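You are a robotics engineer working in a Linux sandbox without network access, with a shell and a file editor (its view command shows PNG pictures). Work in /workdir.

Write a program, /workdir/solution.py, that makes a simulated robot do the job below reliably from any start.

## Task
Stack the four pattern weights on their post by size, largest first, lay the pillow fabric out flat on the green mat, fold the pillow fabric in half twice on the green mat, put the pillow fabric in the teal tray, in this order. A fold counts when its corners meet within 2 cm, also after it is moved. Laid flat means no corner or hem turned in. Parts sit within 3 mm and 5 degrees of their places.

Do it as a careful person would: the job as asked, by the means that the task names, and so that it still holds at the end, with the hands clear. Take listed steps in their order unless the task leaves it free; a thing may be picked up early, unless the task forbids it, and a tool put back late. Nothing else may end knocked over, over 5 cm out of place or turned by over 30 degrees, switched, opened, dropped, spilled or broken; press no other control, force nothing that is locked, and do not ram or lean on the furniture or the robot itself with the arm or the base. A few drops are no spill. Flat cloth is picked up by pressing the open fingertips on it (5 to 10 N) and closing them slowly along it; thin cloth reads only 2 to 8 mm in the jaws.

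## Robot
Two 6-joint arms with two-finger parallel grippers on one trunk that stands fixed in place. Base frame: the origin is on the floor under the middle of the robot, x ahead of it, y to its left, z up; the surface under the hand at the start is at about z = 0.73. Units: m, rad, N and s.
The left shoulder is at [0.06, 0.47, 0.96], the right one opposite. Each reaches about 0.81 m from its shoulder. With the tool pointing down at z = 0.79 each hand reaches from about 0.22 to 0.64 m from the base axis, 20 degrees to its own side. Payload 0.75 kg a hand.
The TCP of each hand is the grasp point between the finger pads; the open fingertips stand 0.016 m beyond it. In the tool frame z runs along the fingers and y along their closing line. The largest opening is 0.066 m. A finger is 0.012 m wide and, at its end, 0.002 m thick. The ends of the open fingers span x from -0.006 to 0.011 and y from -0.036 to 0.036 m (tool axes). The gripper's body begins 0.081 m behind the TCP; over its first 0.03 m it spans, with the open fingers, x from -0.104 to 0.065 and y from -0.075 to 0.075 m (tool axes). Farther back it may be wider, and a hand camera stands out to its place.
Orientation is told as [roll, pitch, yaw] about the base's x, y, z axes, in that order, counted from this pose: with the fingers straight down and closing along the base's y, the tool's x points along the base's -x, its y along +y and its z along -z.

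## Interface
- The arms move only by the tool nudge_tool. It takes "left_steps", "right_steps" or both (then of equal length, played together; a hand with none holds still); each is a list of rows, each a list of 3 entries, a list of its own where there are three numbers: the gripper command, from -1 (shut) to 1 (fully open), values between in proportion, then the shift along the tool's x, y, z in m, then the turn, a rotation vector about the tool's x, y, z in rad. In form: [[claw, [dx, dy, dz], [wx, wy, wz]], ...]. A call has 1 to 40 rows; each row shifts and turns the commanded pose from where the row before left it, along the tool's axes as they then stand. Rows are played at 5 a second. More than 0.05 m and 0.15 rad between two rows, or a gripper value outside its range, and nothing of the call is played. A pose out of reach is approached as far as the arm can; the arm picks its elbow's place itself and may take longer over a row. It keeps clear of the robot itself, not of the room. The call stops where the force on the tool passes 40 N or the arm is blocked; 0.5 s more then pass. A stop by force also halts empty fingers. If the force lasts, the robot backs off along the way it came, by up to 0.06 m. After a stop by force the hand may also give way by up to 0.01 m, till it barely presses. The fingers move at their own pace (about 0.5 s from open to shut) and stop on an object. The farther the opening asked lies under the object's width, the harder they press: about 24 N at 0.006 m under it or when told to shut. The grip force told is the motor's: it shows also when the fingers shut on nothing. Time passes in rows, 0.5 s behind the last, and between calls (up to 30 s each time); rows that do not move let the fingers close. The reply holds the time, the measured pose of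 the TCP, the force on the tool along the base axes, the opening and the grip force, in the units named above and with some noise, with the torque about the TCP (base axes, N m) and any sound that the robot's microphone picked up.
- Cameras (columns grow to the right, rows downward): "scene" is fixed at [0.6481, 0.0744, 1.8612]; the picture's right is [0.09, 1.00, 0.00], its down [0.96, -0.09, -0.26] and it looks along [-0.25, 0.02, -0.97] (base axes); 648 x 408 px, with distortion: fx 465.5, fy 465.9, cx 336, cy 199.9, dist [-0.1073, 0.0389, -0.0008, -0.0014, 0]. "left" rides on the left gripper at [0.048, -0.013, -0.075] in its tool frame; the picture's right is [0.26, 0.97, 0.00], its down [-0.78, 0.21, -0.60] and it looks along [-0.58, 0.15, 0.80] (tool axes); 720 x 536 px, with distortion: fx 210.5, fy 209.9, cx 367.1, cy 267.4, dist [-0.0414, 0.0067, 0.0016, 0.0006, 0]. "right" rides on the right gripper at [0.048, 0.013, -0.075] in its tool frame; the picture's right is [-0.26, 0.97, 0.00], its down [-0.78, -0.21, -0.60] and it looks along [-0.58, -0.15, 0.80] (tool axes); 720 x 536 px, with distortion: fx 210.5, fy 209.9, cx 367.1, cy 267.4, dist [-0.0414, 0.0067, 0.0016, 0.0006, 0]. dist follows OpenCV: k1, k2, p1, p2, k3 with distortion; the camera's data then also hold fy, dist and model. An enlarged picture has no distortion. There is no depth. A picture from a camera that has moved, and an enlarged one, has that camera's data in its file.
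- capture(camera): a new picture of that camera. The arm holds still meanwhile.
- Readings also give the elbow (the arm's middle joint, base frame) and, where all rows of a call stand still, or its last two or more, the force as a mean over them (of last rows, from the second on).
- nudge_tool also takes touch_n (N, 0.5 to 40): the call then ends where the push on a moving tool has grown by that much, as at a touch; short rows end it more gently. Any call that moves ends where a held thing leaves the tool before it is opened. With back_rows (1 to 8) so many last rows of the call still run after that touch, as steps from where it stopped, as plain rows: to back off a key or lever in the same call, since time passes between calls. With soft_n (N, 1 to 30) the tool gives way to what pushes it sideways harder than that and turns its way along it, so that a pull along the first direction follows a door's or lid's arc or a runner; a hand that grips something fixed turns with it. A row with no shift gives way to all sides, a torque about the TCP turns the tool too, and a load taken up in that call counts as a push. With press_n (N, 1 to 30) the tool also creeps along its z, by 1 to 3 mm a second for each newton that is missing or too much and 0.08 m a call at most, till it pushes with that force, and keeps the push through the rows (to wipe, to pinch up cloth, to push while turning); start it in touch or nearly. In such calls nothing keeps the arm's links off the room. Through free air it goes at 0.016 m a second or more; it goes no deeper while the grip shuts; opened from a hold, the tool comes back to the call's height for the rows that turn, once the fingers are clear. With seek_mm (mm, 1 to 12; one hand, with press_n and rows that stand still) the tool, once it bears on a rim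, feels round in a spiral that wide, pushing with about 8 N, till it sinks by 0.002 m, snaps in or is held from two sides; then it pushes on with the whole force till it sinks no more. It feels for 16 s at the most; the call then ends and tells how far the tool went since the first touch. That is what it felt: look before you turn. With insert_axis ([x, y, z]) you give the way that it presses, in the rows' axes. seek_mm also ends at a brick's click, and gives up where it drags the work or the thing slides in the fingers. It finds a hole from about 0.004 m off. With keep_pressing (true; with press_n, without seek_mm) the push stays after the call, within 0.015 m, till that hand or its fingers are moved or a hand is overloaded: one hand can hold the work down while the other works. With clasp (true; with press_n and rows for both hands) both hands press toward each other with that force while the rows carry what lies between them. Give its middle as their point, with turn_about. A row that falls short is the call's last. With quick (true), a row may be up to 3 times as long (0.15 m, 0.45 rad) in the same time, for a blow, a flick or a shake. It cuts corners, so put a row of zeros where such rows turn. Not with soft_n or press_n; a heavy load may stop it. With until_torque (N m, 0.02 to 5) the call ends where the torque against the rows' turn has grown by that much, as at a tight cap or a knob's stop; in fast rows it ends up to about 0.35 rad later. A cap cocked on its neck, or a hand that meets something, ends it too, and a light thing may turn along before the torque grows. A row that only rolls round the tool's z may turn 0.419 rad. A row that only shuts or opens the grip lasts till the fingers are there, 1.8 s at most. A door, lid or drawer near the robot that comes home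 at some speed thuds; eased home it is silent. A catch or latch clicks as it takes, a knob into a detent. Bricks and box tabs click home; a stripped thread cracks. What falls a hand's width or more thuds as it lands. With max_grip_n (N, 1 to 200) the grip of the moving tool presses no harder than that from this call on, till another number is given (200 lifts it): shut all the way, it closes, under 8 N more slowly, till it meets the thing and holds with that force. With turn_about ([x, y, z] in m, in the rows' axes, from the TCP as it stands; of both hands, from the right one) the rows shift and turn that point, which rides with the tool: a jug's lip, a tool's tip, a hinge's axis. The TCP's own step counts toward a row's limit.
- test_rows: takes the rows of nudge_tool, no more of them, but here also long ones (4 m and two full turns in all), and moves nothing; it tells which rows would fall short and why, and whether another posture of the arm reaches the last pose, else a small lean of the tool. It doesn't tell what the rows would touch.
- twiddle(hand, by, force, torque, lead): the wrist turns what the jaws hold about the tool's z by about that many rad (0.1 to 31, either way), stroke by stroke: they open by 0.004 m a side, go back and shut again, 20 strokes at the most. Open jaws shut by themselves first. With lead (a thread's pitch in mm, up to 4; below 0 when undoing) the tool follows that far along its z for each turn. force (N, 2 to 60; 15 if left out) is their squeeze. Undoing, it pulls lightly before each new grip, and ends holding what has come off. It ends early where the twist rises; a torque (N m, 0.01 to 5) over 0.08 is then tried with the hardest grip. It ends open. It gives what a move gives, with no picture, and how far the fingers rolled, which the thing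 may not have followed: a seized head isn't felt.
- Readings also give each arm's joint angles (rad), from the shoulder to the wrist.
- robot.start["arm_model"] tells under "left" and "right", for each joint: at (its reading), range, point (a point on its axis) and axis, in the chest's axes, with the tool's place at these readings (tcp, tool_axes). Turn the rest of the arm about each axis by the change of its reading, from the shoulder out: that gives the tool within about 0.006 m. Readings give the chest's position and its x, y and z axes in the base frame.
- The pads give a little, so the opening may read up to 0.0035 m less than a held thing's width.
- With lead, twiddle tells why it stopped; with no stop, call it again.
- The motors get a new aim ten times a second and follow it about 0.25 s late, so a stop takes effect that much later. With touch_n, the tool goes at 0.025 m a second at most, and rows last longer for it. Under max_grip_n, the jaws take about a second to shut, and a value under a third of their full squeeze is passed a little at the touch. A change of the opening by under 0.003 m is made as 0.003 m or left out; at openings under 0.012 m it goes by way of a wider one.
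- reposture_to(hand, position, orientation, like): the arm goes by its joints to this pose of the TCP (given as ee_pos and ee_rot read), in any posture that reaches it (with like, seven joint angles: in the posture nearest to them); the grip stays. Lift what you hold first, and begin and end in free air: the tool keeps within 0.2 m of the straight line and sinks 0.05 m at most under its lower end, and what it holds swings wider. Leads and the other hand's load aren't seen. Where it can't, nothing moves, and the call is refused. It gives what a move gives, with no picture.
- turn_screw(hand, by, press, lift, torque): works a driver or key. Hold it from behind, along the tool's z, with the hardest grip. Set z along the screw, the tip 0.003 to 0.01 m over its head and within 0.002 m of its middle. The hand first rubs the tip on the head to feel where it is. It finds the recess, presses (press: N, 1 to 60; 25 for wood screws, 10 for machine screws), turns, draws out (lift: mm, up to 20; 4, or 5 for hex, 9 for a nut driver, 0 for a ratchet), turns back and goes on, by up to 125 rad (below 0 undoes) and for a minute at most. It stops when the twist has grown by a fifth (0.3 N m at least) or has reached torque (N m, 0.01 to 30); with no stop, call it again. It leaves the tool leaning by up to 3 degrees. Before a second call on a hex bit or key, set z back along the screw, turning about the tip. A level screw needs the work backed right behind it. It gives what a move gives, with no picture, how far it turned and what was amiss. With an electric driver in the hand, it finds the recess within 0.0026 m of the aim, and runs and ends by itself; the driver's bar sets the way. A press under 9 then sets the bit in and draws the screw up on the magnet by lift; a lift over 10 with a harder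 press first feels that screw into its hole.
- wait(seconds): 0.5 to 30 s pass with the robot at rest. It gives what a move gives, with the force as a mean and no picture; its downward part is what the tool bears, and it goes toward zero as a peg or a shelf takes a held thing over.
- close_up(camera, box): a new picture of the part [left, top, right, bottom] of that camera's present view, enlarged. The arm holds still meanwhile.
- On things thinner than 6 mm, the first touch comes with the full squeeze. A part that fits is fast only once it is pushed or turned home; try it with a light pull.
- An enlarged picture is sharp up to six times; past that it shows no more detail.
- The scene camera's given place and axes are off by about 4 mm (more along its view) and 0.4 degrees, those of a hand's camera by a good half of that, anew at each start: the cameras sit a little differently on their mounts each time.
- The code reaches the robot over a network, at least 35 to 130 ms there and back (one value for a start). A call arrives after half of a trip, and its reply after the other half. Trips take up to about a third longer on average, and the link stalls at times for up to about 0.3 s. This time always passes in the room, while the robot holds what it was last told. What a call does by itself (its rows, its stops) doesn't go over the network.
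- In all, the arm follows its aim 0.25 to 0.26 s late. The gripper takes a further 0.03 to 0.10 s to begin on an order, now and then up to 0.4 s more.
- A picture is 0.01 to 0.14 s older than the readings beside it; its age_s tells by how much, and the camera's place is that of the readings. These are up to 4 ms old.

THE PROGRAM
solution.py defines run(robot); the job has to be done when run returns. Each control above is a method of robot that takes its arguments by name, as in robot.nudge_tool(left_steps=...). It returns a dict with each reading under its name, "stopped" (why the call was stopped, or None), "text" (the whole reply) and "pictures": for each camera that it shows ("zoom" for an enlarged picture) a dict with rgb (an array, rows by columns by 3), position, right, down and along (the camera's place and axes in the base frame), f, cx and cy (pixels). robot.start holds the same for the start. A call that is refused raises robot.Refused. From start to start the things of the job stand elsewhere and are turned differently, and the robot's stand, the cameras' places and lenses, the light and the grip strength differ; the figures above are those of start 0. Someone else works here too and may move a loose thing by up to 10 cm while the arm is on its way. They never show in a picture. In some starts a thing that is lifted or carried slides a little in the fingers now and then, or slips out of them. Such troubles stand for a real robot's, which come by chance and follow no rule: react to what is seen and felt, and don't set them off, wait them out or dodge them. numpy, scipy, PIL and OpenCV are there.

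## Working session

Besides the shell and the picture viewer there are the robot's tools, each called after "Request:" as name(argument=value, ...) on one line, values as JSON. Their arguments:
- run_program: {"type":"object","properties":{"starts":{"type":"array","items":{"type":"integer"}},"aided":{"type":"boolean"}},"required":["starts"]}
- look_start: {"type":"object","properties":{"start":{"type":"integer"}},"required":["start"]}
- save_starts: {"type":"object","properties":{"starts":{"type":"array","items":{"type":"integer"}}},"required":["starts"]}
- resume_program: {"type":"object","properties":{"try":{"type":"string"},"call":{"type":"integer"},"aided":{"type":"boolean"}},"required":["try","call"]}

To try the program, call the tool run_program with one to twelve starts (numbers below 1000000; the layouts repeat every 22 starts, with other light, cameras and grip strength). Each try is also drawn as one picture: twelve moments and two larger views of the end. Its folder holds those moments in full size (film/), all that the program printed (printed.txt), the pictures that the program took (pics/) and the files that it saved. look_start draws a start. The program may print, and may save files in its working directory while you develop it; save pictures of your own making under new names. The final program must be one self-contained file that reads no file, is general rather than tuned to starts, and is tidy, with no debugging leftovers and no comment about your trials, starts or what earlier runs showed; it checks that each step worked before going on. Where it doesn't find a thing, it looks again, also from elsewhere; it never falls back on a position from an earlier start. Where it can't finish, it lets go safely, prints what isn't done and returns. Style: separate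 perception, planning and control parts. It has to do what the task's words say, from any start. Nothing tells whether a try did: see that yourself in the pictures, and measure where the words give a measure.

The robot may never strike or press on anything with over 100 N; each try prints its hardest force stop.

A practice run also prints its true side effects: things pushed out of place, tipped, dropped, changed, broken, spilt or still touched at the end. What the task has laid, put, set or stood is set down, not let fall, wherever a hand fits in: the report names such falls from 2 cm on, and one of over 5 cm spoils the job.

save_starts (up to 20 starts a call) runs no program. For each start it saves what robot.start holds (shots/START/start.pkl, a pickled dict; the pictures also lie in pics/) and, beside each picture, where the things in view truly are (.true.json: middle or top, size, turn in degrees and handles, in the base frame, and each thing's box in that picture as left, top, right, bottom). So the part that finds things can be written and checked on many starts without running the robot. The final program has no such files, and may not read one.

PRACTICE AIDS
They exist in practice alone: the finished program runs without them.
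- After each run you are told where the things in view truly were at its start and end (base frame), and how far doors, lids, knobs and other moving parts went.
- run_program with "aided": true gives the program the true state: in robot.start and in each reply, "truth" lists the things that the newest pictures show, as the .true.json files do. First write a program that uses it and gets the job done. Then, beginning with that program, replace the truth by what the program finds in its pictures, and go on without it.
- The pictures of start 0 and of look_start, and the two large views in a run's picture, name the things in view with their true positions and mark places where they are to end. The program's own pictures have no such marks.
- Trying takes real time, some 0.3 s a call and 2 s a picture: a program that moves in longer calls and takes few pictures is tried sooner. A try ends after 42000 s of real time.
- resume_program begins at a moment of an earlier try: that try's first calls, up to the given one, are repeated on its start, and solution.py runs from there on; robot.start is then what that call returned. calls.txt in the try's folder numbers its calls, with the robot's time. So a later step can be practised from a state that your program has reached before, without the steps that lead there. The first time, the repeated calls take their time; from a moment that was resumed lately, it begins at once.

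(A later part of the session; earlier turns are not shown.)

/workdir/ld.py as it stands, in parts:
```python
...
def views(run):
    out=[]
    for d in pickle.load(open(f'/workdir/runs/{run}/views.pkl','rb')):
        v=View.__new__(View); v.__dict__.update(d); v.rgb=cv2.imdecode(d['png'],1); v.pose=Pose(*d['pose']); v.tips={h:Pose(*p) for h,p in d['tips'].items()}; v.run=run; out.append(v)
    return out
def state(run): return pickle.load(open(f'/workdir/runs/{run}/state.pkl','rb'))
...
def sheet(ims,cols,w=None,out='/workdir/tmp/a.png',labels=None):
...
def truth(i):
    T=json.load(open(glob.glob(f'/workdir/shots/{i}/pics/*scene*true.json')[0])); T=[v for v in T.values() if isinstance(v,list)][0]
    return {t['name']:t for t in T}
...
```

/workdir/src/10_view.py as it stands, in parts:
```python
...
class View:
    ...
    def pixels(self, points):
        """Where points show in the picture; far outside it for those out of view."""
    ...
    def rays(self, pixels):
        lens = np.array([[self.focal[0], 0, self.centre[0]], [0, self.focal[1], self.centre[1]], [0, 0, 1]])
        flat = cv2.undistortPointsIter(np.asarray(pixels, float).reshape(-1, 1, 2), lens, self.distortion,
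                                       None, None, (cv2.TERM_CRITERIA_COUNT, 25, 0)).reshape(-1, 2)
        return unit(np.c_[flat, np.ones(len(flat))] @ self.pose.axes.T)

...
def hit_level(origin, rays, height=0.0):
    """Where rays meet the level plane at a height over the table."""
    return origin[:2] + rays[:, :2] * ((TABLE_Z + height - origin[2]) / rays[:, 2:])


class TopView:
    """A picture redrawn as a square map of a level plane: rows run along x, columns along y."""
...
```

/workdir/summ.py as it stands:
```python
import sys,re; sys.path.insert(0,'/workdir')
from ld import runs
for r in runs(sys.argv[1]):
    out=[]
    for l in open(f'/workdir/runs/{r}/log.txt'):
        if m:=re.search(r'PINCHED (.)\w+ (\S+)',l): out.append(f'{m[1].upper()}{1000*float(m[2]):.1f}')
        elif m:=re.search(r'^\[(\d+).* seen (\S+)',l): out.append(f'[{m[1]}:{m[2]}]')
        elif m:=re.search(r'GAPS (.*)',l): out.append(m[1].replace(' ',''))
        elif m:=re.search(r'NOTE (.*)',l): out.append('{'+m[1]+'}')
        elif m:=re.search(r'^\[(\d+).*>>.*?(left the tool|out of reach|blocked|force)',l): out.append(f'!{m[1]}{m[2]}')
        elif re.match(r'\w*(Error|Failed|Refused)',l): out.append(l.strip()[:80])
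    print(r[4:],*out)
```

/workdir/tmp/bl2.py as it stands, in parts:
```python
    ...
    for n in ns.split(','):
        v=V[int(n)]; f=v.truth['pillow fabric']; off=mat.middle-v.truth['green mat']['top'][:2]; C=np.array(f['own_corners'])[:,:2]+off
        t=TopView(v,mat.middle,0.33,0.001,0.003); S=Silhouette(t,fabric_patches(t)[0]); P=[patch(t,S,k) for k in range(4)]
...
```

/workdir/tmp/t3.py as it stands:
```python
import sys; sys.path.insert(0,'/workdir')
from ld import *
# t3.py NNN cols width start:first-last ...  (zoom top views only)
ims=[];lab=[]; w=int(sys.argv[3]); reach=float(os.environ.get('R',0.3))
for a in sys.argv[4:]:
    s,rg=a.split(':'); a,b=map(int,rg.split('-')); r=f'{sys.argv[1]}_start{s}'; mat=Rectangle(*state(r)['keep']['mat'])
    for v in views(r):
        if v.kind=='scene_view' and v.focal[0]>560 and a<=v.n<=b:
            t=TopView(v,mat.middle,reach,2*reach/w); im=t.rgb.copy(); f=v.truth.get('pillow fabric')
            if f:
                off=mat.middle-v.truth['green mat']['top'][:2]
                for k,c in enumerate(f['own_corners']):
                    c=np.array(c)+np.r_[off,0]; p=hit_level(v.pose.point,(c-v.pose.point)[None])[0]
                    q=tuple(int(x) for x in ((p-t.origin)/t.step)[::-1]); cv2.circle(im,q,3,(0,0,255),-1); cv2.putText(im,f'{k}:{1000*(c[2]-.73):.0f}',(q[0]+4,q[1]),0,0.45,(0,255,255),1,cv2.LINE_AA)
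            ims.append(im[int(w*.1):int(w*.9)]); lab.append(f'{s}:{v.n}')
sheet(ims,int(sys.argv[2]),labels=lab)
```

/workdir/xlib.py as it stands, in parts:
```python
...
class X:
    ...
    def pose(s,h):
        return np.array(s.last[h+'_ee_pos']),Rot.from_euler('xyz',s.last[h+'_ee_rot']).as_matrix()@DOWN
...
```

Request:
run_program(starts=[0,1,2,3,4,5,7,8,10,13,16,18], aided=true)

```text
start 0: the program ran to its end; ended at 304 s after 233 calls; force stops 0; side effects: none; picture: runs/028_start0/film.png
truly, at the start (base frame, m): weight post middle [0.554, -0.252, 0.772], turned 93.0 degrees; large pattern weight middle [0.424, -0.294, 0.744], turned -69.0 degrees; medium pattern weight middle [0.313, -0.263, 0.744], turned -69.0 degrees; small pattern weight middle [0.332, -0.328, 0.744], turned -79.0 degrees; tiny pattern weight middle [0.396, -0.222, 0.744], turned -69.0 degrees; pillow fabric middle [0.685, 0.479, 0.753], its own corners [[0.739, 0.59, 0.745], [0.573, 0.54, 0.739], [0.615, 0.371, 0.739], [0.809, 0.431, 0.747]], 27% lying open; green mat top [0.475, 0.075, 0.73], turned 90.0 degrees; fabric tray top [0.39, 0.48, 0.734], turned -93.0 degrees; pattern weight tray middle [0.369, -0.283, 0.736], turned -69.0 degrees; teal tray middle [0.39, 0.48, 0.75], turned -93.0 degrees
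truly, at the end (base frame, m): weight post middle [0.554, -0.252, 0.772], turned 93.0 degrees; large pattern weight middle [0.424, -0.294, 0.744], turned -69.0 degrees; medium pattern weight middle [0.313, -0.263, 0.744], turned -69.0 degrees; small pattern weight middle [0.332, -0.328, 0.744], turned -79.0 degrees; tiny pattern weight middle [0.396, -0.222, 0.744], turned -69.0 degrees; pillow fabric middle [0.46, 0.07, 0.732], its own corners [[0.306, -0.158, 0.734], [0.302, 0.275, 0.731], [0.607, 0.295, 0.731], [0.595, -0.125, 0.731]], 99% lying open; green mat top [0.475, 0.075, 0.73], turned 90.0 degrees; fabric tray top [0.39, 0.48, 0.734], turned -93.0 degrees; pattern weight tray middle [0.369, -0.283, 0.736], turned -69.0 degrees; teal tray middle [0.39, 0.48, 0.75], turned -93.0 degrees

start 1: the program ran to its end; ended at 307 s after 227 calls; force stops 0; side effects: none; picture: runs/028_start1/film.png
truly, at the start (base frame, m): weight post middle [0.565, -0.33, 0.772], turned -36.0 degrees; large pattern weight middle [0.407, -0.416, 0.744], turned -94.0 degrees; medium pattern weight middle [0.318, -0.342, 0.744], turned -94.0 degrees; small pattern weight middle [0.332, -0.428, 0.744], turned -92.0 degrees; tiny pattern weight middle [0.412, -0.339, 0.744], turned -94.0 degrees; pillow fabric middle [0.647, 0.384, 0.753], its own corners [[0.761, 0.43, 0.745], [0.605, 0.505, 0.739], [0.523, 0.352, 0.739], [0.706, 0.266, 0.747]], 28% lying open; green mat top [0.475, -0.025, 0.73], turned 90.0 degrees; fabric tray top [0.37, 0.328, 0.734], turned -85.0 degrees; pattern weight tray middle [0.362, -0.383, 0.736], turned -94.0 degrees; teal tray middle [0.37, 0.328, 0.75], turned -85.0 degrees
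truly, at the end (base frame, m): weight post middle [0.565, -0.33, 0.772], turned -36.0 degrees; large pattern weight middle [0.407, -0.416, 0.744], turned -94.0 degrees; medium pattern weight middle [0.318, -0.342, 0.744], turned -94.0 degrees; small pattern weight middle [0.332, -0.428, 0.744], turned -92.0 degrees; tiny pattern weight middle [0.412, -0.339, 0.744], turned -94.0 degrees; pillow fabric middle [0.435, -0.025, 0.735], its own corners [[0.421, -0.239, 0.732], [0.408, 0.15, 0.732], [0.325, 0.177, 0.74], [0.373, -0.251, 0.731]], 53% lying open; green mat top [0.475, -0.025, 0.73], turned 90.0 degrees; fabric tray top [0.37, 0.328, 0.734], turned -85.0 degrees; teal tray middle [0.37, 0.328, 0.75], turned -85.0 degrees; pattern weight tray middle [0.362, -0.383, 0.736], turned -94.0 degrees; remnant basket middle [0.646, 0.381, 0.76], turned -117.0 degrees

start 2: the program ran to its end; ended at 339 s after 244 calls; force stops 0; side effects: pillow fabric is still touched; picture: runs/028_start2/film.png
truly, at the start (base frame, m): weight post middle [0.533, -0.404, 0.772], turned 109.0 degrees; large pattern weight middle [0.398, -0.451, 0.744], turned -98.0 degrees; medium pattern weight middle [0.315, -0.371, 0.744], turned -98.0 degrees; small pattern weight middle [0.305, -0.449, 0.744], turned -98.0 degrees; tiny pattern weight middle [0.409, -0.375, 0.744], turned -98.0 degrees; pillow fabric middle [0.696, 0.342, 0.753], its own corners [[0.748, 0.454, 0.745], [0.583, 0.402, 0.739], [0.628, 0.234, 0.739], [0.82, 0.296, 0.747]], 27% lying open; green mat top [0.475, -0.025, 0.73], turned 90.0 degrees; fabric tray top [0.383, 0.321, 0.734], turned -81.0 degrees; pattern weight tray middle [0.356, -0.415, 0.736], turned -98.0 degrees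; teal tray middle [0.383, 0.321, 0.75], turned -81.0 degrees
truly, at the end (base frame, m): weight post middle [0.533, -0.404, 0.772], turned 109.0 degrees; large pattern weight middle [0.398, -0.451, 0.744], turned -98.0 degrees; medium pattern weight middle [0.315, -0.371, 0.744], turned -98.0 degrees; small pattern weight middle [0.305, -0.449, 0.744], turned -98.0 degrees; tiny pattern weight middle [0.409, -0.375, 0.744], turned -98.0 degrees; pillow fabric middle [0.464, -0.096, 0.735], its own corners [[0.663, -0.298, 0.74], [0.381, -0.069, 0.737], [0.355, 0.155, 0.731], [0.36, -0.238, 0.736]], 57% lying open; green mat top [0.475, -0.025, 0.73], turned 90.0 degrees; fabric tray top [0.376, 0.328, 0.734], turned -80.0 degrees; pattern weight tray middle [0.356, -0.415, 0.736], turned -98.0 degrees; teal tray middle [0.376, 0.328, 0.75], turned -80.0 degrees

start 3: the program ran to its end; ended at 326 s after 233 calls; force stops 0; side effects: pillow fabric is still touched; picture: runs/028_start3/film.png
truly, at the start (base frame, m): weight post middle [0.569, -0.28, 0.772], turned -178.0 degrees; large pattern weight middle [0.437, -0.342, 0.744], turned -105.0 degrees; medium pattern weight middle [0.365, -0.253, 0.744], turned -105.0 degrees; small pattern weight middle [0.331, -0.317, 0.744], turned -63.0 degrees; tiny pattern weight middle [0.457, -0.268, 0.744], turned -105.0 degrees; pillow fabric middle [0.679, 0.483, 0.753], its own corners [[0.743, 0.588, 0.745], [0.573, 0.554, 0.739], [0.599, 0.382, 0.739], [0.798, 0.424, 0.747]], 28% lying open; green mat top [0.475, 0.075, 0.73], turned 90.0 degrees; fabric tray top [0.384, 0.413, 0.734], turned -91.0 degrees; teal tray middle [0.384, 0.413, 0.75], turned -91.0 degrees; pattern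 weight tray middle [0.399, -0.301, 0.736], turned -105.0 degrees; remnant basket middle [0.681, 0.48, 0.76], turned -80.0 degrees
truly, at the end (base frame, m): weight post middle [0.569, -0.28, 0.772], turned -178.0 degrees; large pattern weight middle [0.437, -0.342, 0.744], turned -105.0 degrees; medium pattern weight middle [0.365, -0.253, 0.744], turned -105.0 degrees; small pattern weight middle [0.331, -0.317, 0.744], turned -63.0 degrees; tiny pattern weight middle [0.457, -0.268, 0.744], turned -105.0 degrees; pillow fabric middle [0.487, -0.132, 0.747], its own corners [[0.592, -0.242, 0.731], [0.334, -0.139, 0.737], [0.496, -0.142, 0.732], [0.497, -0.218, 0.731]], 33% lying open; green mat top [0.475, 0.075, 0.73], turned 90.0 degrees; fabric tray top [0.384, 0.413, 0.734], turned -91.0 degrees; pattern weight tray middle [0.399, -0.301, 0.736], turned -105.0 degrees; teal tray middle [0.384, 0.413, 0.75], turned -91.0 degrees

start 4: the program ran to its end; ended at 303 s after 202 calls; force stops 0; side effects: none; picture: runs/028_start4/film.png
truly, at the start (base frame, m): weight post middle [0.562, -0.352, 0.772], turned 2.0 degrees; large pattern weight middle [0.422, -0.427, 0.744], turned 68.0 degrees; medium pattern weight middle [0.327, -0.363, 0.744], turned -77.0 degrees; small pattern weight middle [0.344, -0.439, 0.744], turned -77.0 degrees; tiny pattern weight middle [0.415, -0.334, 0.744], turned -77.0 degrees; pillow fabric middle [0.63, 0.399, 0.753], its own corners [[0.716, 0.488, 0.745], [0.543, 0.493, 0.739], [0.53, 0.319, 0.739], [0.733, 0.315, 0.747]], 27% lying open; green mat top [0.475, -0.025, 0.73], turned 90.0 degrees; fabric tray top [0.368, 0.356, 0.734], turned -88.0 degrees; teal tray middle [0.368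, 0.356, 0.75], turned -88.0 degrees; pattern weight tray middle [0.38, -0.39, 0.736], turned -77.0 degrees
truly, at the end (base frame, m): weight post middle [0.562, -0.352, 0.772], turned 2.0 degrees; large pattern weight middle [0.422, -0.427, 0.744], turned 68.0 degrees; medium pattern weight middle [0.327, -0.363, 0.744], turned -77.0 degrees; small pattern weight middle [0.344, -0.439, 0.744], turned -77.0 degrees; tiny pattern weight middle [0.415, -0.334, 0.744], turned -77.0 degrees; pillow fabric middle [0.42, 0.009, 0.742], its own corners [[0.442, -0.243, 0.731], [0.433, 0.139, 0.732], [0.422, 0.227, 0.754], [0.381, -0.086, 0.731]], 42% lying open; green mat top [0.475, -0.025, 0.73], turned 90.0 degrees; fabric tray top [0.368, 0.356, 0.734], turned -88.0 degrees; teal tray middle [0.368, 0.356, 0.75], turned -88.0 degrees; pattern weight tray middle [0.38, -0.39, 0.736], turned -77.0 degrees

start 5: the program ran to its end; ended at 370 s after 277 calls; force stops 0; side effects: pillow fabric is still touched; picture: runs/028_start5/film.png
truly, at the start (base frame, m): weight post middle [0.574, -0.277, 0.772], turned -60.0 degrees; large pattern weight middle [0.427, -0.377, 0.744], turned -82.0 degrees; medium pattern weight middle [0.344, -0.328, 0.744], turned -149.0 degrees; small pattern weight middle [0.337, -0.4, 0.744], turned -82.0 degrees; tiny pattern weight middle [0.419, -0.289, 0.744], turned 31.0 degrees; pillow fabric middle [0.681, 0.433, 0.753], its own corners [[0.752, 0.534, 0.745], [0.58, 0.512, 0.739], [0.595, 0.338, 0.739], [0.795, 0.366, 0.747]], 27% lying open; green mat top [0.475, 0.025, 0.73], turned 90.0 degrees; fabric tray top [0.385, 0.411, 0.734], turned -86.0 degrees; pattern weight tray middle [0.377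, -0.354, 0.736], turned -82.0 degrees
truly, at the end (base frame, m): weight post middle [0.574, -0.277, 0.772], turned -60.0 degrees; large pattern weight middle [0.427, -0.377, 0.744], turned -82.0 degrees; medium pattern weight middle [0.344, -0.328, 0.744], turned -149.0 degrees; small pattern weight middle [0.337, -0.4, 0.744], turned -82.0 degrees; tiny pattern weight middle [0.419, -0.289, 0.744], turned 31.0 degrees; pillow fabric middle [0.418, -0.067, 0.737], its own corners [[0.621, -0.249, 0.752], [0.389, -0.034, 0.73], [0.354, 0.18, 0.731], [0.349, -0.182, 0.739]], 47% lying open; green mat top [0.475, 0.025, 0.73], turned 90.0 degrees; fabric tray top [0.385, 0.411, 0.734], turned -86.0 degrees; pattern weight tray middle [0.377, -0.354, 0.736], turned -82.0 degrees; teal tray middle [0.385, 0.411, 0.75], turned -86.0 degrees

start 7: the program ran to its end; ended at 332 s after 245 calls; force stops 0; side effects: pillow fabric is still touched; picture: runs/028_start7/film.png
truly, at the start (base frame, m): weight post middle [0.573, -0.366, 0.772], turned 131.0 degrees; large pattern weight middle [0.403, -0.447, 0.744], turned -94.0 degrees; medium pattern weight middle [0.324, -0.37, 0.744], turned 111.0 degrees; small pattern weight middle [0.325, -0.443, 0.744], turned 1.0 degrees; tiny pattern weight middle [0.408, -0.371, 0.744], turned -94.0 degrees; pillow fabric middle [0.65, 0.318, 0.753], its own corners [[0.746, 0.395, 0.745], [0.574, 0.422, 0.739], [0.54, 0.251, 0.739], [0.741, 0.222, 0.747]], 27% lying open; green mat top [0.475, -0.025, 0.73], turned 90.0 degrees; fabric tray top [0.394, 0.366, 0.734], turned -94.0 degrees; pattern weight tray middle [0.358, -0.414, 0.736], turned -94.0 degrees; teal tray middle [0.394,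 0.366, 0.75], turned -94.0 degrees; remnant basket middle [0.65, 0.315, 0.76], turned -100.0 degrees
truly, at the end (base frame, m): weight post middle [0.573, -0.366, 0.772], turned 131.0 degrees; large pattern weight middle [0.403, -0.447, 0.744], turned -94.0 degrees; medium pattern weight middle [0.324, -0.37, 0.744], turned 111.0 degrees; small pattern weight middle [0.325, -0.443, 0.744], turned 1.0 degrees; tiny pattern weight middle [0.408, -0.371, 0.744], turned -94.0 degrees; pillow fabric middle [0.623, -0.01, 0.76], its own corners [[0.637, -0.167, 0.731], [0.616, 0.164, 0.8], [0.617, 0.172, 0.792], [0.679, -0.092, 0.731]], 26% lying open; green mat top [0.475, -0.025, 0.73], turned 90.0 degrees; fabric tray top [0.394, 0.366, 0.734], turned -94.0 degrees; remnant basket middle [0.65, 0.315, 0.76], turned -100.0 degrees; teal tray middle [0.394, 0.366, 0.75], turned -94.0 degrees; pattern weight tray middle [0.358, -0.414, 0.736], turned -94.0 degrees

start 8: the program ran to its end; ended at 317 s after 247 calls; force stops 0; side effects: none; picture: runs/028_start8/film.png
truly, at the start (base frame, m): weight post middle [0.56, -0.364, 0.772], turned -36.0 degrees; large pattern weight middle [0.422, -0.431, 0.744], turned -90.0 degrees; medium pattern weight middle [0.329, -0.364, 0.744], turned -90.0 degrees; small pattern weight middle [0.329, -0.442, 0.744], turned -90.0 degrees; tiny pattern weight middle [0.407, -0.353, 0.744], turned -172.0 degrees; pillow fabric middle [0.647, 0.311, 0.753], its own corners [[0.718, 0.412, 0.745], [0.546, 0.39, 0.739], [0.56, 0.217, 0.739], [0.761, 0.244, 0.747]], 28% lying open; green mat top [0.475, -0.025, 0.73], turned 90.0 degrees; fabric tray top [0.398, 0.363, 0.734], turned -87.0 degrees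; pattern weight tray middle [0.375, -0.401, 0.736], turned -90.0 degrees
truly, at the end (base frame, m): weight post middle [0.56, -0.364, 0.772], turned -36.0 degrees; large pattern weight middle [0.422, -0.431, 0.744], turned -90.0 degrees; medium pattern weight middle [0.329, -0.364, 0.744], turned -90.0 degrees; tiny pattern weight middle [0.407, -0.353, 0.744], turned -172.0 degrees; pillow fabric middle [0.375, -0.022, 0.741], its own corners [[0.412, -0.196, 0.733], [0.376, 0.03, 0.731], [0.38, 0.077, 0.731], [0.409, -0.165, 0.731]], 33% lying open; green mat top [0.475, -0.025, 0.73], turned 90.0 degrees; fabric tray top [0.398, 0.363, 0.734], turned -87.0 degrees; pattern weight tray middle [0.375, -0.401, 0.736], turned -90.0 degrees; teal tray middle [0.398, 0.363, 0.75], turned -87.0 degrees

start 10: the program ran to its end; ended at 302 s after 210 calls; force stops 0; side effects: pillow fabric is still touched; picture: runs/028_start10/film.png
truly, at the start (base frame, m): weight post middle [0.583, -0.274, 0.772], turned 79.0 degrees; large pattern weight middle [0.467, -0.388, 0.744], turned -84.0 degrees; medium pattern weight middle [0.367, -0.329, 0.744], turned -84.0 degrees; small pattern weight middle [0.375, -0.407, 0.744], turned -84.0 degrees; tiny pattern weight middle [0.477, -0.314, 0.744], turned 145.0 degrees; pillow fabric middle [0.664, 0.413, 0.753], its own corners [[0.736, 0.513, 0.745], [0.564, 0.493, 0.739], [0.577, 0.319, 0.739], [0.778, 0.345, 0.747]], 27% lying open; green mat top [0.525, 0.025, 0.73], turned 90.0 degrees; fabric tray top [0.407, 0.382, 0.734], turned -88.0 degrees; teal tray middle [0.407, 0.382, 0.75], turned -88.0 degrees; pattern weight tray middle [0.417, -0.363, 0.736], turned -84.0 degrees
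truly, at the end (base frame, m): weight post middle [0.583, -0.274, 0.772], turned 79.0 degrees; large pattern weight middle [0.467, -0.388, 0.744], turned -84.0 degrees; medium pattern weight middle [0.367, -0.329, 0.744], turned -84.0 degrees; small pattern weight middle [0.375, -0.407, 0.744], turned -84.0 degrees; tiny pattern weight middle [0.477, -0.314, 0.744], turned 145.0 degrees; pillow fabric middle [0.469, -0.163, 0.747], its own corners [[0.469, -0.171, 0.759], [0.353, -0.211, 0.731], [0.518, -0.022, 0.765], [0.401, -0.225, 0.746]], 24% lying open; green mat top [0.525, 0.025, 0.73], turned 90.0 degrees; fabric tray top [0.407, 0.382, 0.734], turned -88.0 degrees; pattern weight tray middle [0.417, -0.363, 0.736], turned -84.0 degrees; teal tray middle [0.407, 0.382, 0.75], turned -88.0 degrees

start 13: the program ran to its end; ended at 371 s after 284 calls; force stops 0; side effects: pillow fabric is still touched; picture: runs/028_start13/film.png
truly, at the start (base frame, m): weight post middle [0.573, -0.384, 0.772], turned 38.0 degrees; large pattern weight middle [0.407, -0.437, 0.744], turned -86.0 degrees; medium pattern weight middle [0.309, -0.376, 0.744], turned -86.0 degrees; small pattern weight middle [0.315, -0.454, 0.744], turned -86.0 degrees; tiny pattern weight middle [0.401, -0.36, 0.744], turned -86.0 degrees; pillow fabric middle [0.607, 0.377, 0.753], its own corners [[0.681, 0.475, 0.745], [0.509, 0.459, 0.739], [0.518, 0.285, 0.739], [0.719, 0.306, 0.747]], 27% lying open; green mat top [0.475, -0.025, 0.73], turned 90.0 degrees; fabric tray top [0.357, 0.369, 0.734], turned -91.0 degrees; teal tray middle [0.357, 0.369, 0.75], turned -91.0 degrees; pattern weight tray middle [0.358, -0.41, 0.736], turned -86.0 degrees
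truly, at the end (base frame, m): weight post middle [0.573, -0.384, 0.772], turned 38.0 degrees; large pattern weight middle [0.407, -0.437, 0.744], turned -86.0 degrees; medium pattern weight middle [0.309, -0.376, 0.744], turned -86.0 degrees; small pattern weight middle [0.315, -0.454, 0.744], turned -86.0 degrees; tiny pattern weight middle [0.401, -0.36, 0.744], turned -86.0 degrees; pillow fabric middle [0.427, 0.001, 0.74], its own corners [[0.32, 0.141, 0.737], [0.338, -0.244, 0.741], [0.461, -0.02, 0.731], [0.602, 0.168, 0.733]], 43% lying open; green mat top [0.475, -0.025, 0.73], turned 90.0 degrees; fabric tray top [0.357, 0.369, 0.734], turned -91.0 degrees; teal tray middle [0.357, 0.369, 0.75], turned -91.0 degrees; remnant basket middle [0.608, 0.374, 0.76], turned -86.0 degrees; pattern weight tray middle [0.358, -0.41, 0.736], turned -86.0 degrees

start 16: the program ran to its end; ended at 342 s after 256 calls; force stops 0; side effects: none; picture: runs/028_start16/film.png
truly, at the start (base frame, m): weight post middle [0.544, -0.306, 0.772], turned 114.0 degrees; large pattern weight middle [0.413, -0.442, 0.744], turned -95.0 degrees; medium pattern weight middle [0.327, -0.365, 0.744], turned -95.0 degrees; small pattern weight middle [0.32, -0.443, 0.744], turned -95.0 degrees; tiny pattern weight middle [0.398, -0.353, 0.744], turned 51.0 degrees; pillow fabric middle [0.684, 0.364, 0.753], its own corners [[0.747, 0.47, 0.745], [0.577, 0.434, 0.739], [0.606, 0.262, 0.739], [0.804, 0.306, 0.747]], 27% lying open; green mat top [0.475, -0.025, 0.73], turned 90.0 degrees; fabric tray top [0.37, 0.356, 0.734], turned -90.0 degrees; teal tray middle [0.37, 0.356, 0.75], turned -90.0 degrees; pattern weight tray middle [0.369, -0.407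, 0.736], turned -95.0 degrees
truly, at the end (base frame, m): weight post middle [0.544, -0.306, 0.772], turned 114.0 degrees; large pattern weight middle [0.413, -0.442, 0.744], turned -95.0 degrees; medium pattern weight middle [0.327, -0.365, 0.744], turned -95.0 degrees; small pattern weight middle [0.32, -0.443, 0.744], turned -95.0 degrees; tiny pattern weight middle [0.398, -0.353, 0.744], turned 51.0 degrees; pillow fabric middle [0.392, -0.025, 0.741], its own corners [[0.363, 0.103, 0.731], [0.408, -0.194, 0.731], [0.397, -0.193, 0.738], [0.381, 0.116, 0.73]], 28% lying open; green mat top [0.475, -0.025, 0.73], turned 90.0 degrees; fabric tray top [0.368, 0.369, 0.734], turned -89.0 degrees; pattern weight tray middle [0.369, -0.407, 0.736], turned -95.0 degrees; teal tray middle [0.368, 0.369, 0.75], turned -89.0 degrees

start 18: the program ran to its end; ended at 335 s after 254 calls; force stops 0; side effects: none; picture: runs/028_start18/film.png
truly, at the start (base frame, m): weight post middle [0.583, -0.378, 0.772], turned -35.0 degrees; large pattern weight middle [0.452, -0.415, 0.744], turned -93.0 degrees; medium pattern weight middle [0.366, -0.35, 0.744], turned 42.0 degrees; small pattern weight middle [0.359, -0.421, 0.744], turned -93.0 degrees; tiny pattern weight middle [0.456, -0.338, 0.744], turned -93.0 degrees; pillow fabric middle [0.634, 0.409, 0.753], its own corners [[0.729, 0.487, 0.745], [0.557, 0.511, 0.739], [0.525, 0.34, 0.739], [0.726, 0.314, 0.747]], 27% lying open; green mat top [0.475, -0.025, 0.73], turned 90.0 degrees; fabric tray top [0.378, 0.379, 0.734], turned -94.0 degrees; pattern weight tray middle [0.407, -0.383, 0.736], turned -93.0 degrees
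truly, at the end (base frame, m): weight post middle [0.583, -0.378, 0.772], turned -35.0 degrees; large pattern weight middle [0.452, -0.415, 0.744], turned -93.0 degrees; medium pattern weight middle [0.366, -0.35, 0.744], turned 42.0 degrees; small pattern weight middle [0.359, -0.421, 0.744], turned -93.0 degrees; tiny pattern weight middle [0.456, -0.338, 0.744], turned -93.0 degrees; pillow fabric middle [0.449, -0.021, 0.732], its own corners [[0.281, -0.22, 0.731], [0.296, 0.144, 0.738], [0.598, 0.073, 0.735], [0.59, -0.235, 0.731]], 87% lying open; green mat top [0.475, -0.025, 0.73], turned 90.0 degrees; fabric tray top [0.378, 0.379, 0.734], turned -94.0 degrees; teal tray middle [0.378, 0.379, 0.75], turned -94.0 degrees; pattern weight tray middle [0.407, -0.383, 0.736], turned -93.0 degrees
```

```bash
cd /workdir && python summ.py '028*' | sed -E 's/\{tip \[[-0-9,]*\]\[[-0-9,]*\]\} /t/g; s/left the tool//g; s/MISHAP /M:/g' | cut -c1-1000
```

```text
start0 [39:0.0309] [173,174,203,173,251,260] {xxxx 20 -263} !43 L2.1 t{-86} t{58} t{-2} R1.3 [89:0.0333] {l2:443 r0:22 c2:75} L2.1 [104:0.0534] {dis 190 c3:2 c1:94} t{43} t{22} R1.6 [141:0.0484] {l1:447 r0:36 c1:1} !148 !149 L2.5 [159:0.1204] {dis 30 c3:13 c2:2} [172:0.1327] [419,306,412,282,542,474] {oxoo 9 15} {stretch 0 3} [184:0.1342] [434,307,412,282,546,482] {oxoo 6 8} {relay -1} !190 R2.6 L2.3 [208:0.1272] {dis 30 c3:13 c2:2} [220:0.1336] [417,303,420,288,535,489] {oxoo 7 32} {stretch 0 3} [233:0.1353] [433,305,420,290,543,495] {oxoo 6 27} {FAILED time}
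start1 [39:0.0374] [173,173,202,172,250,259] {xxxx 18 -271} L3.7 t{-7} R1.7 [69:0.0431] {l1:423 r0:30 c1:7} L2.4 [84:0.1211] {dis 0 c3:2 c2:2} [98:0.1281] [410,298,435,286,539,487] {xoox 31 -9} {relay 1} R2.4 L2.4 [123:0.1149] {dis 0 c0:3 c1:2} [134:0.129] [431,299,404,298,523,503] {oooo 7 -9} {stretch 1 3} [149:0.1327] [429,303,430,307,526,529] {oooo 10 -4} {relay -1} R2.0 !162 L2.4 !170 [173:0.1277] {dis 0 c3:2 c2:2} [188:0.1351] [436,305,433,310,538,528] {oooo 9 13} {FLAT 246} R2.0 L2.4 !206 [209:0.0722] {dis 111 c3:3 c2:66} !214 [217:0.0749] {dis 81 c3:4 c2:35} [224:0.0746] {dis 84 c3:4 c2:38} {M:the lower hem does not lie open}
start2 [39:0.0353] [173,173,201,173,250,259] {xxxx 16 -234} L8.8 t{-84} t{61} t{86} t{44} R1.4 !87 [98:0.0316] {l2:409 r0:264 c1:51} L2.4 [111:0.0421] {dis 307 c3:28 c3:167} t{85} !128 t{81} t{86} t{86} t{86} R1.0 t{86} R1.4 [193:0.035] {no corner l1:456 r0:20} t{-51} t{-11} L1.7 [227:0.0538] {l2:24 r3:388 c3:2} R2.0 [241:0.0681] {dis 30 c0:4 c2:29} {FAILED time}
start3 [39:0.0333] [173,173,203,172,251,259] {xxxx 17 -271} L3.5 t{68} t{-14} R1.8 [78:0.0443] {l1:381 r0:22 c1:2} L2.5 [91:0.1213] {dis 0 c3:1 c2:4} [104:0.1321] [423,306,435,301,541,509] {oooo 14 14} {FLAT 128} !109 !110 R2.5 !121 L2.5 [131:0.0825] {dis 60 c3:2 c2:1} [136:0.0831] {dis 60 c3:2 c2:2} [141:0.085] {dis 60 c3:2 c2:2} {M:the lower hem does not lie open} [148:0.0661] [377,54,427,24,405,398] {xxxx 5 41} R3.2 t{-89} t{87} t{-89} t{-89} t{-89} L1.3 [218:0.0527] {l0:439 r1:304 c1:40} R2.5 [230:0.0398] {dis 345 c0:27 c0:115} {FAILED time}
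start4 [39:0.037] [173,174,203,173,251,260] {xxxx 21 -268} L4.0 t{-89} t{28} R1.8 [78:0.0403] {l1:483 r0:17 c1:75} L2.2 [92:0.1027] {dis 122 c3:17 c2:46} !96 t{-6} R1.8 [122:0.052] {l2:495 r3:24 c2:63} L2.2 [135:0.0885] {dis 106 c0:2 c1:44} t{12} R1.8 [163:0.0478] {no corner l1:462 r0:40} t{-62} t{-81} {tip [34,367,442,157]None} {M:no corner of the fabric hangs free} [202:0.056] [382,91,316,168,470,230] {xxox 16 2} {FAILED time}
start5 [39:0.0353] [173,174,202,173,251,260] {xxxx 13 -257} L4.0 t{-70} t{32} t{-80} t{-48} R1.8 [96:0.0296] {l3:528 r0:20 c3:125} L2.2 [109:0.0671] {dis 185 c3:2 c2:124} t{83} t{77} {tip [402,73,43,401]None} {M:no corner of the fabric hangs free} [151:0.0546] [348,13,349,32,339,358] {xxxx 9 41} L2.2 !159 !160 t{46} !175 t{31} R1.4 [198:0.0532] {no corner l3:524 r0:35} t{-85} t{-75} t{-76} t{-80} t{-80} L1.8 [259:0.0588] {l2:34 r3:442 c3:15} R2.9 [274:0.0564] {dis 60 c0:5 c2:25} {FAILED time}
start7 [39:0.0357] [174,174,203,173,251,260] {xxxx 15 -189} L3.0 t{70} t{-13} R1.5 [78:0.0372] {l1:371 r0:23 c1:2} L2.7 [91:0.1238] {dis 0 c3:2 c2:2} [104:0.1302] [428,310,436,288,543,506] {xooo 19 12} {stretch 1 3} [118:0.136] [433,311,439,307,541,527] {oooo 10 12} {FLAT 153} R2.3 L2.3 [138:0.0873] {dis 0 c3:1 c2:3} {mv[[5,2],[-5,2]]} [151:0.0703] {mv[[4,12],[-11,16]]} {F1[[5,-3,2],[12,-20,6]]} L2.3 [162:0.0503] {left beyond 0.037 inset 0.058 swing 0.06} {up[[5,-3,2],[1,26,214]]} {mv[[5,-10],[6,-13]]} [171:0.0352] {mv[[16,-29],[17,-32]]} {F2[36,[-4,0,3],[9,13,18],[6,26,26]]} {M:a hem is out of reach} [176:0.0352] [23,15,35,4,36,22] {xxxx 3 80} R3.4 t{88} t{80} t{83} t{56} t{-46} L2.3 [245:0.0325] {no corner l1:15 r0:546} {FAILED time}
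start8 [39:0.036] [173,173,202,173,251,260] {xxxx 18 -181} L3.9 t{36} t{-24} R1.4 [78:0.0403] {l1:386 r0:22 c1:3} L2.3 !88 [94:0.1199] {dis 0 c3:3 c2:2} [108:0.1319] [424,308,435,298,544,508] {oooo 11 12} {FLAT 136} !114 R2.5 L2.3 [131:0.0831] {dis 0 c3:3 c2:2} {mv[[10,3],[-10,4]]} [145:0.07] {mv[[8,9],[-14,13]]} {F1[[-8,2,3],[12,-13,2]]} L2.3 [157:0.0284] {left beyond 0.035 inset 0.061 swing 0.12} {up[[-8,2,3],[15,-2,229]]} {mv[[1,-7],[2,-9]]} [166:0.0356] {mv[[5,-22],[6,-24]]} {F2[25,[-7,0,5],[-18,16,8],[2,7,15]]} {M:a hem is out of reach} [171:0.0356] [15,23,25,8,19,15] {xxxx 4 56} R3.2 t{89} t{88} t{-85} t{-88} t{87} L0.2 {tip [93,381,409,108]None} {M:no corner of the fabric hangs free}
start10 [39:0.0337] [173,174,202,173,250,260] {xxxx 17 -239} L3.2 t{8} R1.6 [69:0.0495] {no corner l1:372 r0:20} t{-25} L1.6 [94:0.0636] {no corner l2:25 r3:464} t{-27} R1.6 [119:0.049] {l1:411 r0:30 c1:1} L2.2 [133:0.1152] {dis 0 c3:1 c2:4} [146:0.1309] [432,306,434,284,540,506] {oooo 20 8} {stretch 1 3} [158:0.1345] [433,308,434,305,534,529] {oooo 9 9} {FLAT 225} R2.3 !173 L1.8 [182:0.0369] {dis 360 c3:72 c1:39} [187:0.0386] {dis 343 c3:70 c1:21} [192:0.0384] {dis 347 c3:65 c1:17} {M:the lower hem does not lie open} [199:0.0338] [127,265,247,87,168,56] {xxxx 15 -46} !208 R2.1 {FAILED time}
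start13 [39:0.0364] [172,174,202,173,250,259] {xxxx 24 -249} L3.9 t{-3} R1.6 [69:0.0521] {l1:354 r0:28 c1:3} L8.9 [81:0.1203] {dis 0 c3:2 c2:3} [94:0.1303] [429,309,435,289,541,510] {oooo 14 6} {stretch 1 3} [109:0.133] [431,309,435,305,531,531] {oooo 11 7} {FLAT 134} R2.3 !122 L2.1 [132:0.0785] {dis 0 c3:3 c2:3} {mv[[3,0],[-1,0]]} [146:0.0681] {mv[[1,6],[-11,11]]} {F1[[-4,11,3],[12,-15,2]]} L2.7 [158:0.05] {left beyond 0.036 inset 0.061 swing 0.02} {up[[-5,10,3],[0,-1,204]]} {mv[[-1,-1],[0,-4]]} [167:0.0338] {mv[[7,-20],[8,-24]]} {F2[40,[-4,6,3],[16,-3,13],[13,33,20]]} {M:a hem is out of reach} [172:0.0338] [24,36,40,7,36,20] {xxxx 1 91} R2.6 t{86} t{80} t{86} t{80} t{86} L1.6 [241:0.053] {no corner l3:6 r0:490} t{22} R1.6 [266:0.0656] {l0:389 r1:16 c0:3} L2.3 [281:0.0517] {dis 94 c1:113 c3:10} {FAILED time}
start16 [39:0.0359] [173,174,202,173,251,260] {xxxx 14 -245} L9.8 t{36} t{3} R1.6 [78:0.0502] {l1:397 r0:41 c1:8} L2.3 [91:0.1209] {dis 0 c3:2 c2:3} [104:0.1253] [379,296,428,303,531,471] {xoox 22 25} {relay 1} R2.5 L2.3 !127 [130:0.1182] {dis 0 c0:0 c1:2} [144:0.1341] [425,306,431,304,543,508] {oooo 7 11} {FLAT 192} R2.3 L2.3 [165:0.0747] {dis 0 c3:2 c2:2} {mv[[14,4],[-14,5]]} [179:0.0683] {mv[[14,-1],[-16,3]]} {F1[[23,-11,1],[40,-19,2]]} L2.5 [190:0.0511] {left beyond 0.028 inset 0.063 swing 0.01} {up[[23,-9,1],[42,3,203]]} {mv[[0,-6],[-1,-10]]} [199:0.0347] {mv[[3,-24],[3,-29]]} {F2[45,[-23,4,2],[-20,30,7],[19,17,13]]} {M:a hem is out of reach} [204:0.0347] [45,41,36,23,26,28] {xxxx 6 107} R2.7 t{-83} t{-66} t{89} {tip [401,58,74,400]None} {M:no corner of the fabric hangs free}
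start18 [39:0.0343] [173,173,202,173,251,259] {xxxx 16 -282} L2.2 t{-24} R0.7 t{-8} R1.1 t{-4} R1.5 [99:0.0338] {l1:384 r0:19 c1:12} L2.6 [113:0.0951] {dis 151 c3:1 c2:111} [126:0.1079] [369,285,225,298,353,456] {ooxx 11 11} {relay -1} R2.2 L2.6 [146:0.1032] {dis 103 c3:2 c2:66} [159:0.1186] [367,308,304,310,433,476] {ooxx 11 9} {relay -1} R10.0 L3.0 [180:0.1065] {dis 107 c3:1 c2:66} [191:0.1189] [364,310,304,310,429,479] {ooxx 12 18} {relay -1} R9.2 L2.6 [212:0.1068] {dis 105 c3:2 c2:66} [223:0.1191] [363,310,306,310,431,479] {ooxx 11 18} {relay -1} R9.2 L2.6 [243:0.1067] {dis 103 c3:1 c2:66} [254:0.1193] [364,310,308,309,431,479] {ooxx 12 17} {FAILED time}
```

```bash
cd /workdir && R=0.31 python tmp/t3.py 028 8 240 0:80-185 2:90-111 2:190-241 4:70-165 5:90-110 10:60-135 18:90-160 3:125-141 1:205-224 7:135-171 8:130-166 13:130-167 16:160-199
```

```text
(no output)
```

View /workdir/tmp/a.png

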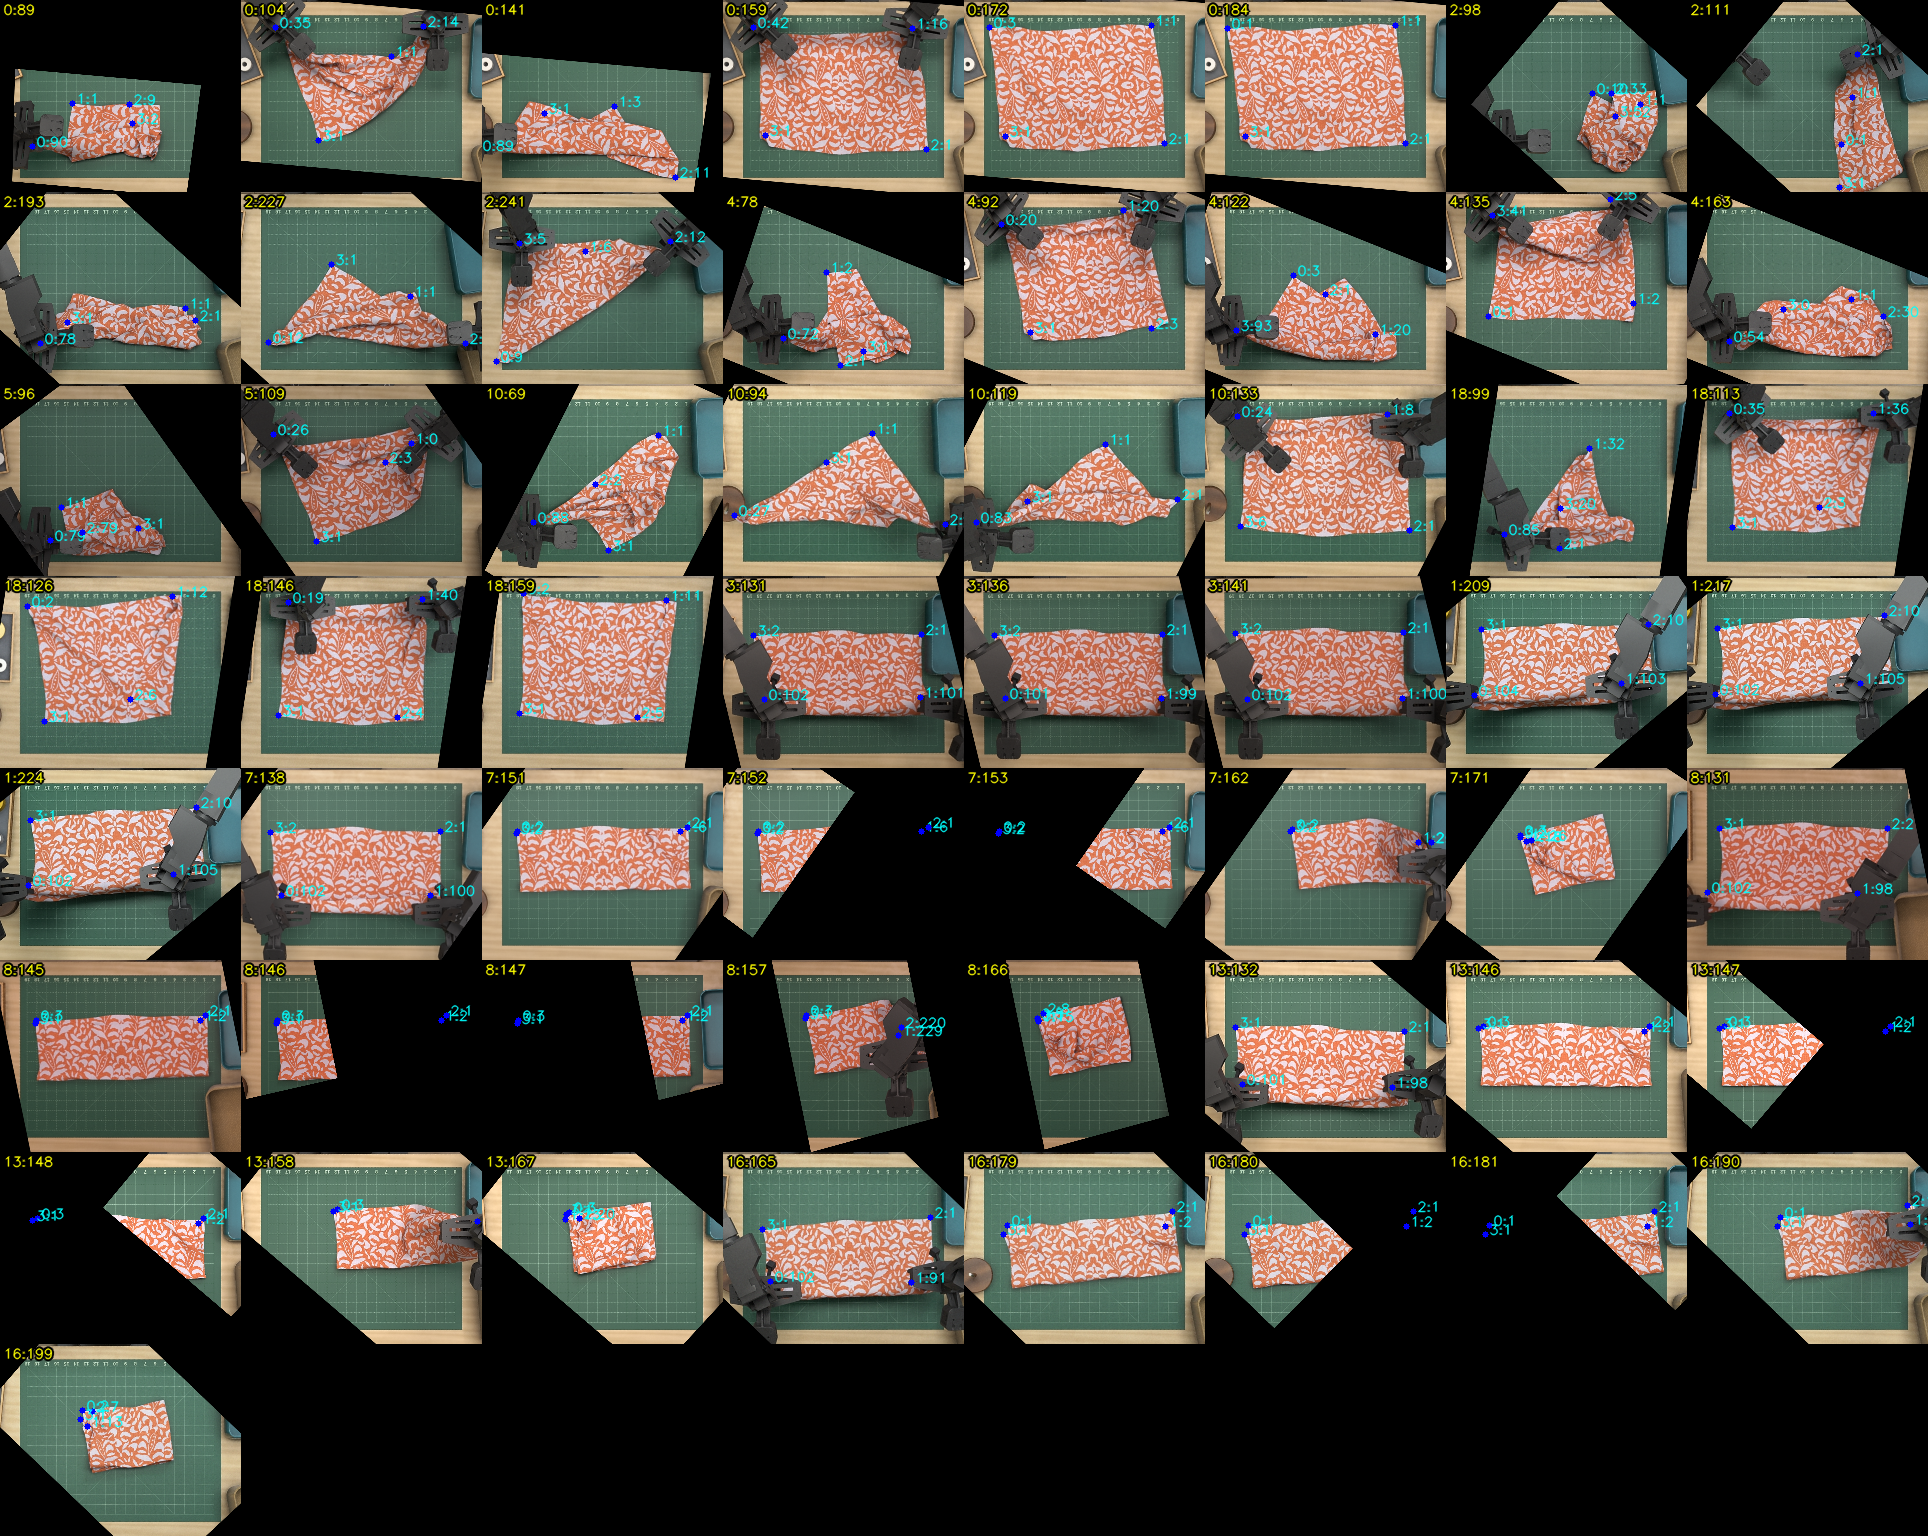

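```bash
cd /workdir && cat > tmp/hv.py <<'E'
import sys; sys.path.insert(0,'/workdir')
from ld import *
# hv.py NNN cols start:a-b,...  hand views (upright crop) and zoomed scene views, with true corners
ims=[];lab=[]; cols=int(sys.argv[2]); w=1920//cols; R=float(os.environ.get('R',0.13))
for a in sys.argv[3:]:
    s,ns=a.split(':'); r=glob.glob(f'/workdir/runs/{sys.argv[1]}_start{s}')+glob.glob(f'/workdir/runs/{sys.argv[1]}_start{s}_*'); r=os.path.basename(r[0]); K=state(r)['keep']; V=views(r)
    for n in ns.split(','):
        a,b=map(int,(n.split('-')*2)[:2])
        for v in V:
            if not a<=v.n<=b or (not v.hand and v.focal[0]<560): continue
            f=v.truth.get('pillow fabric'); C=np.array(f['own_corners'])+K['off'] if f else []
            if v.hand:
                im=v.rgb.copy(); Q=[np.ravel(v.pixels(c)) for c in C]
                if np.any(v.distortion): im=im[40:340,170:570]; Q=[q-[170,40] for q in Q]
                Q=[(np.array(im.shape[1::-1])-1-q)*w/im.shape[1] for q in Q]; im=cv2.resize(im[::-1,::-1],(w,w*im.shape[0]//im.shape[1]),interpolation=cv2.INTER_CUBIC)
            else:
                mid=hit_level(v.pose.point,v.rays(np.array([v.rgb.shape[1::-1]])/2))[0]; span=min(R*2,abs(v.pose.point[2]-.73)*v.rgb.shape[0]/2/v.focal[0]*0.8)
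                t=TopView(v,mid,span,2*span/w); im=t.rgb[w//8:-w//8-1,:w].copy(); Q=[((hit_level(v.pose.point,(c-v.pose.point)[None])[0]-t.origin)/t.step)[::-1]-[0,w//8] for c in C]
            for k,(q,c) in enumerate(zip(Q,C)):
                q=tuple(int(x) for x in np.clip(q,-999,9999)); cv2.circle(im,q,2,(0,0,255),-1); cv2.putText(im,f'{k}',(q[0]+3,q[1]-2),0,0.45,(0,255,255),1,cv2.LINE_AA)
            ims.append(im); lab.append(f'{s}:{v.n} {(v.hand or " ")[0]}')
sheet(ims,cols,labels=lab)
E
python tmp/hv.py 028 5 7:140-171 13:134-167 16:167-181
```

```text
(no output)
```

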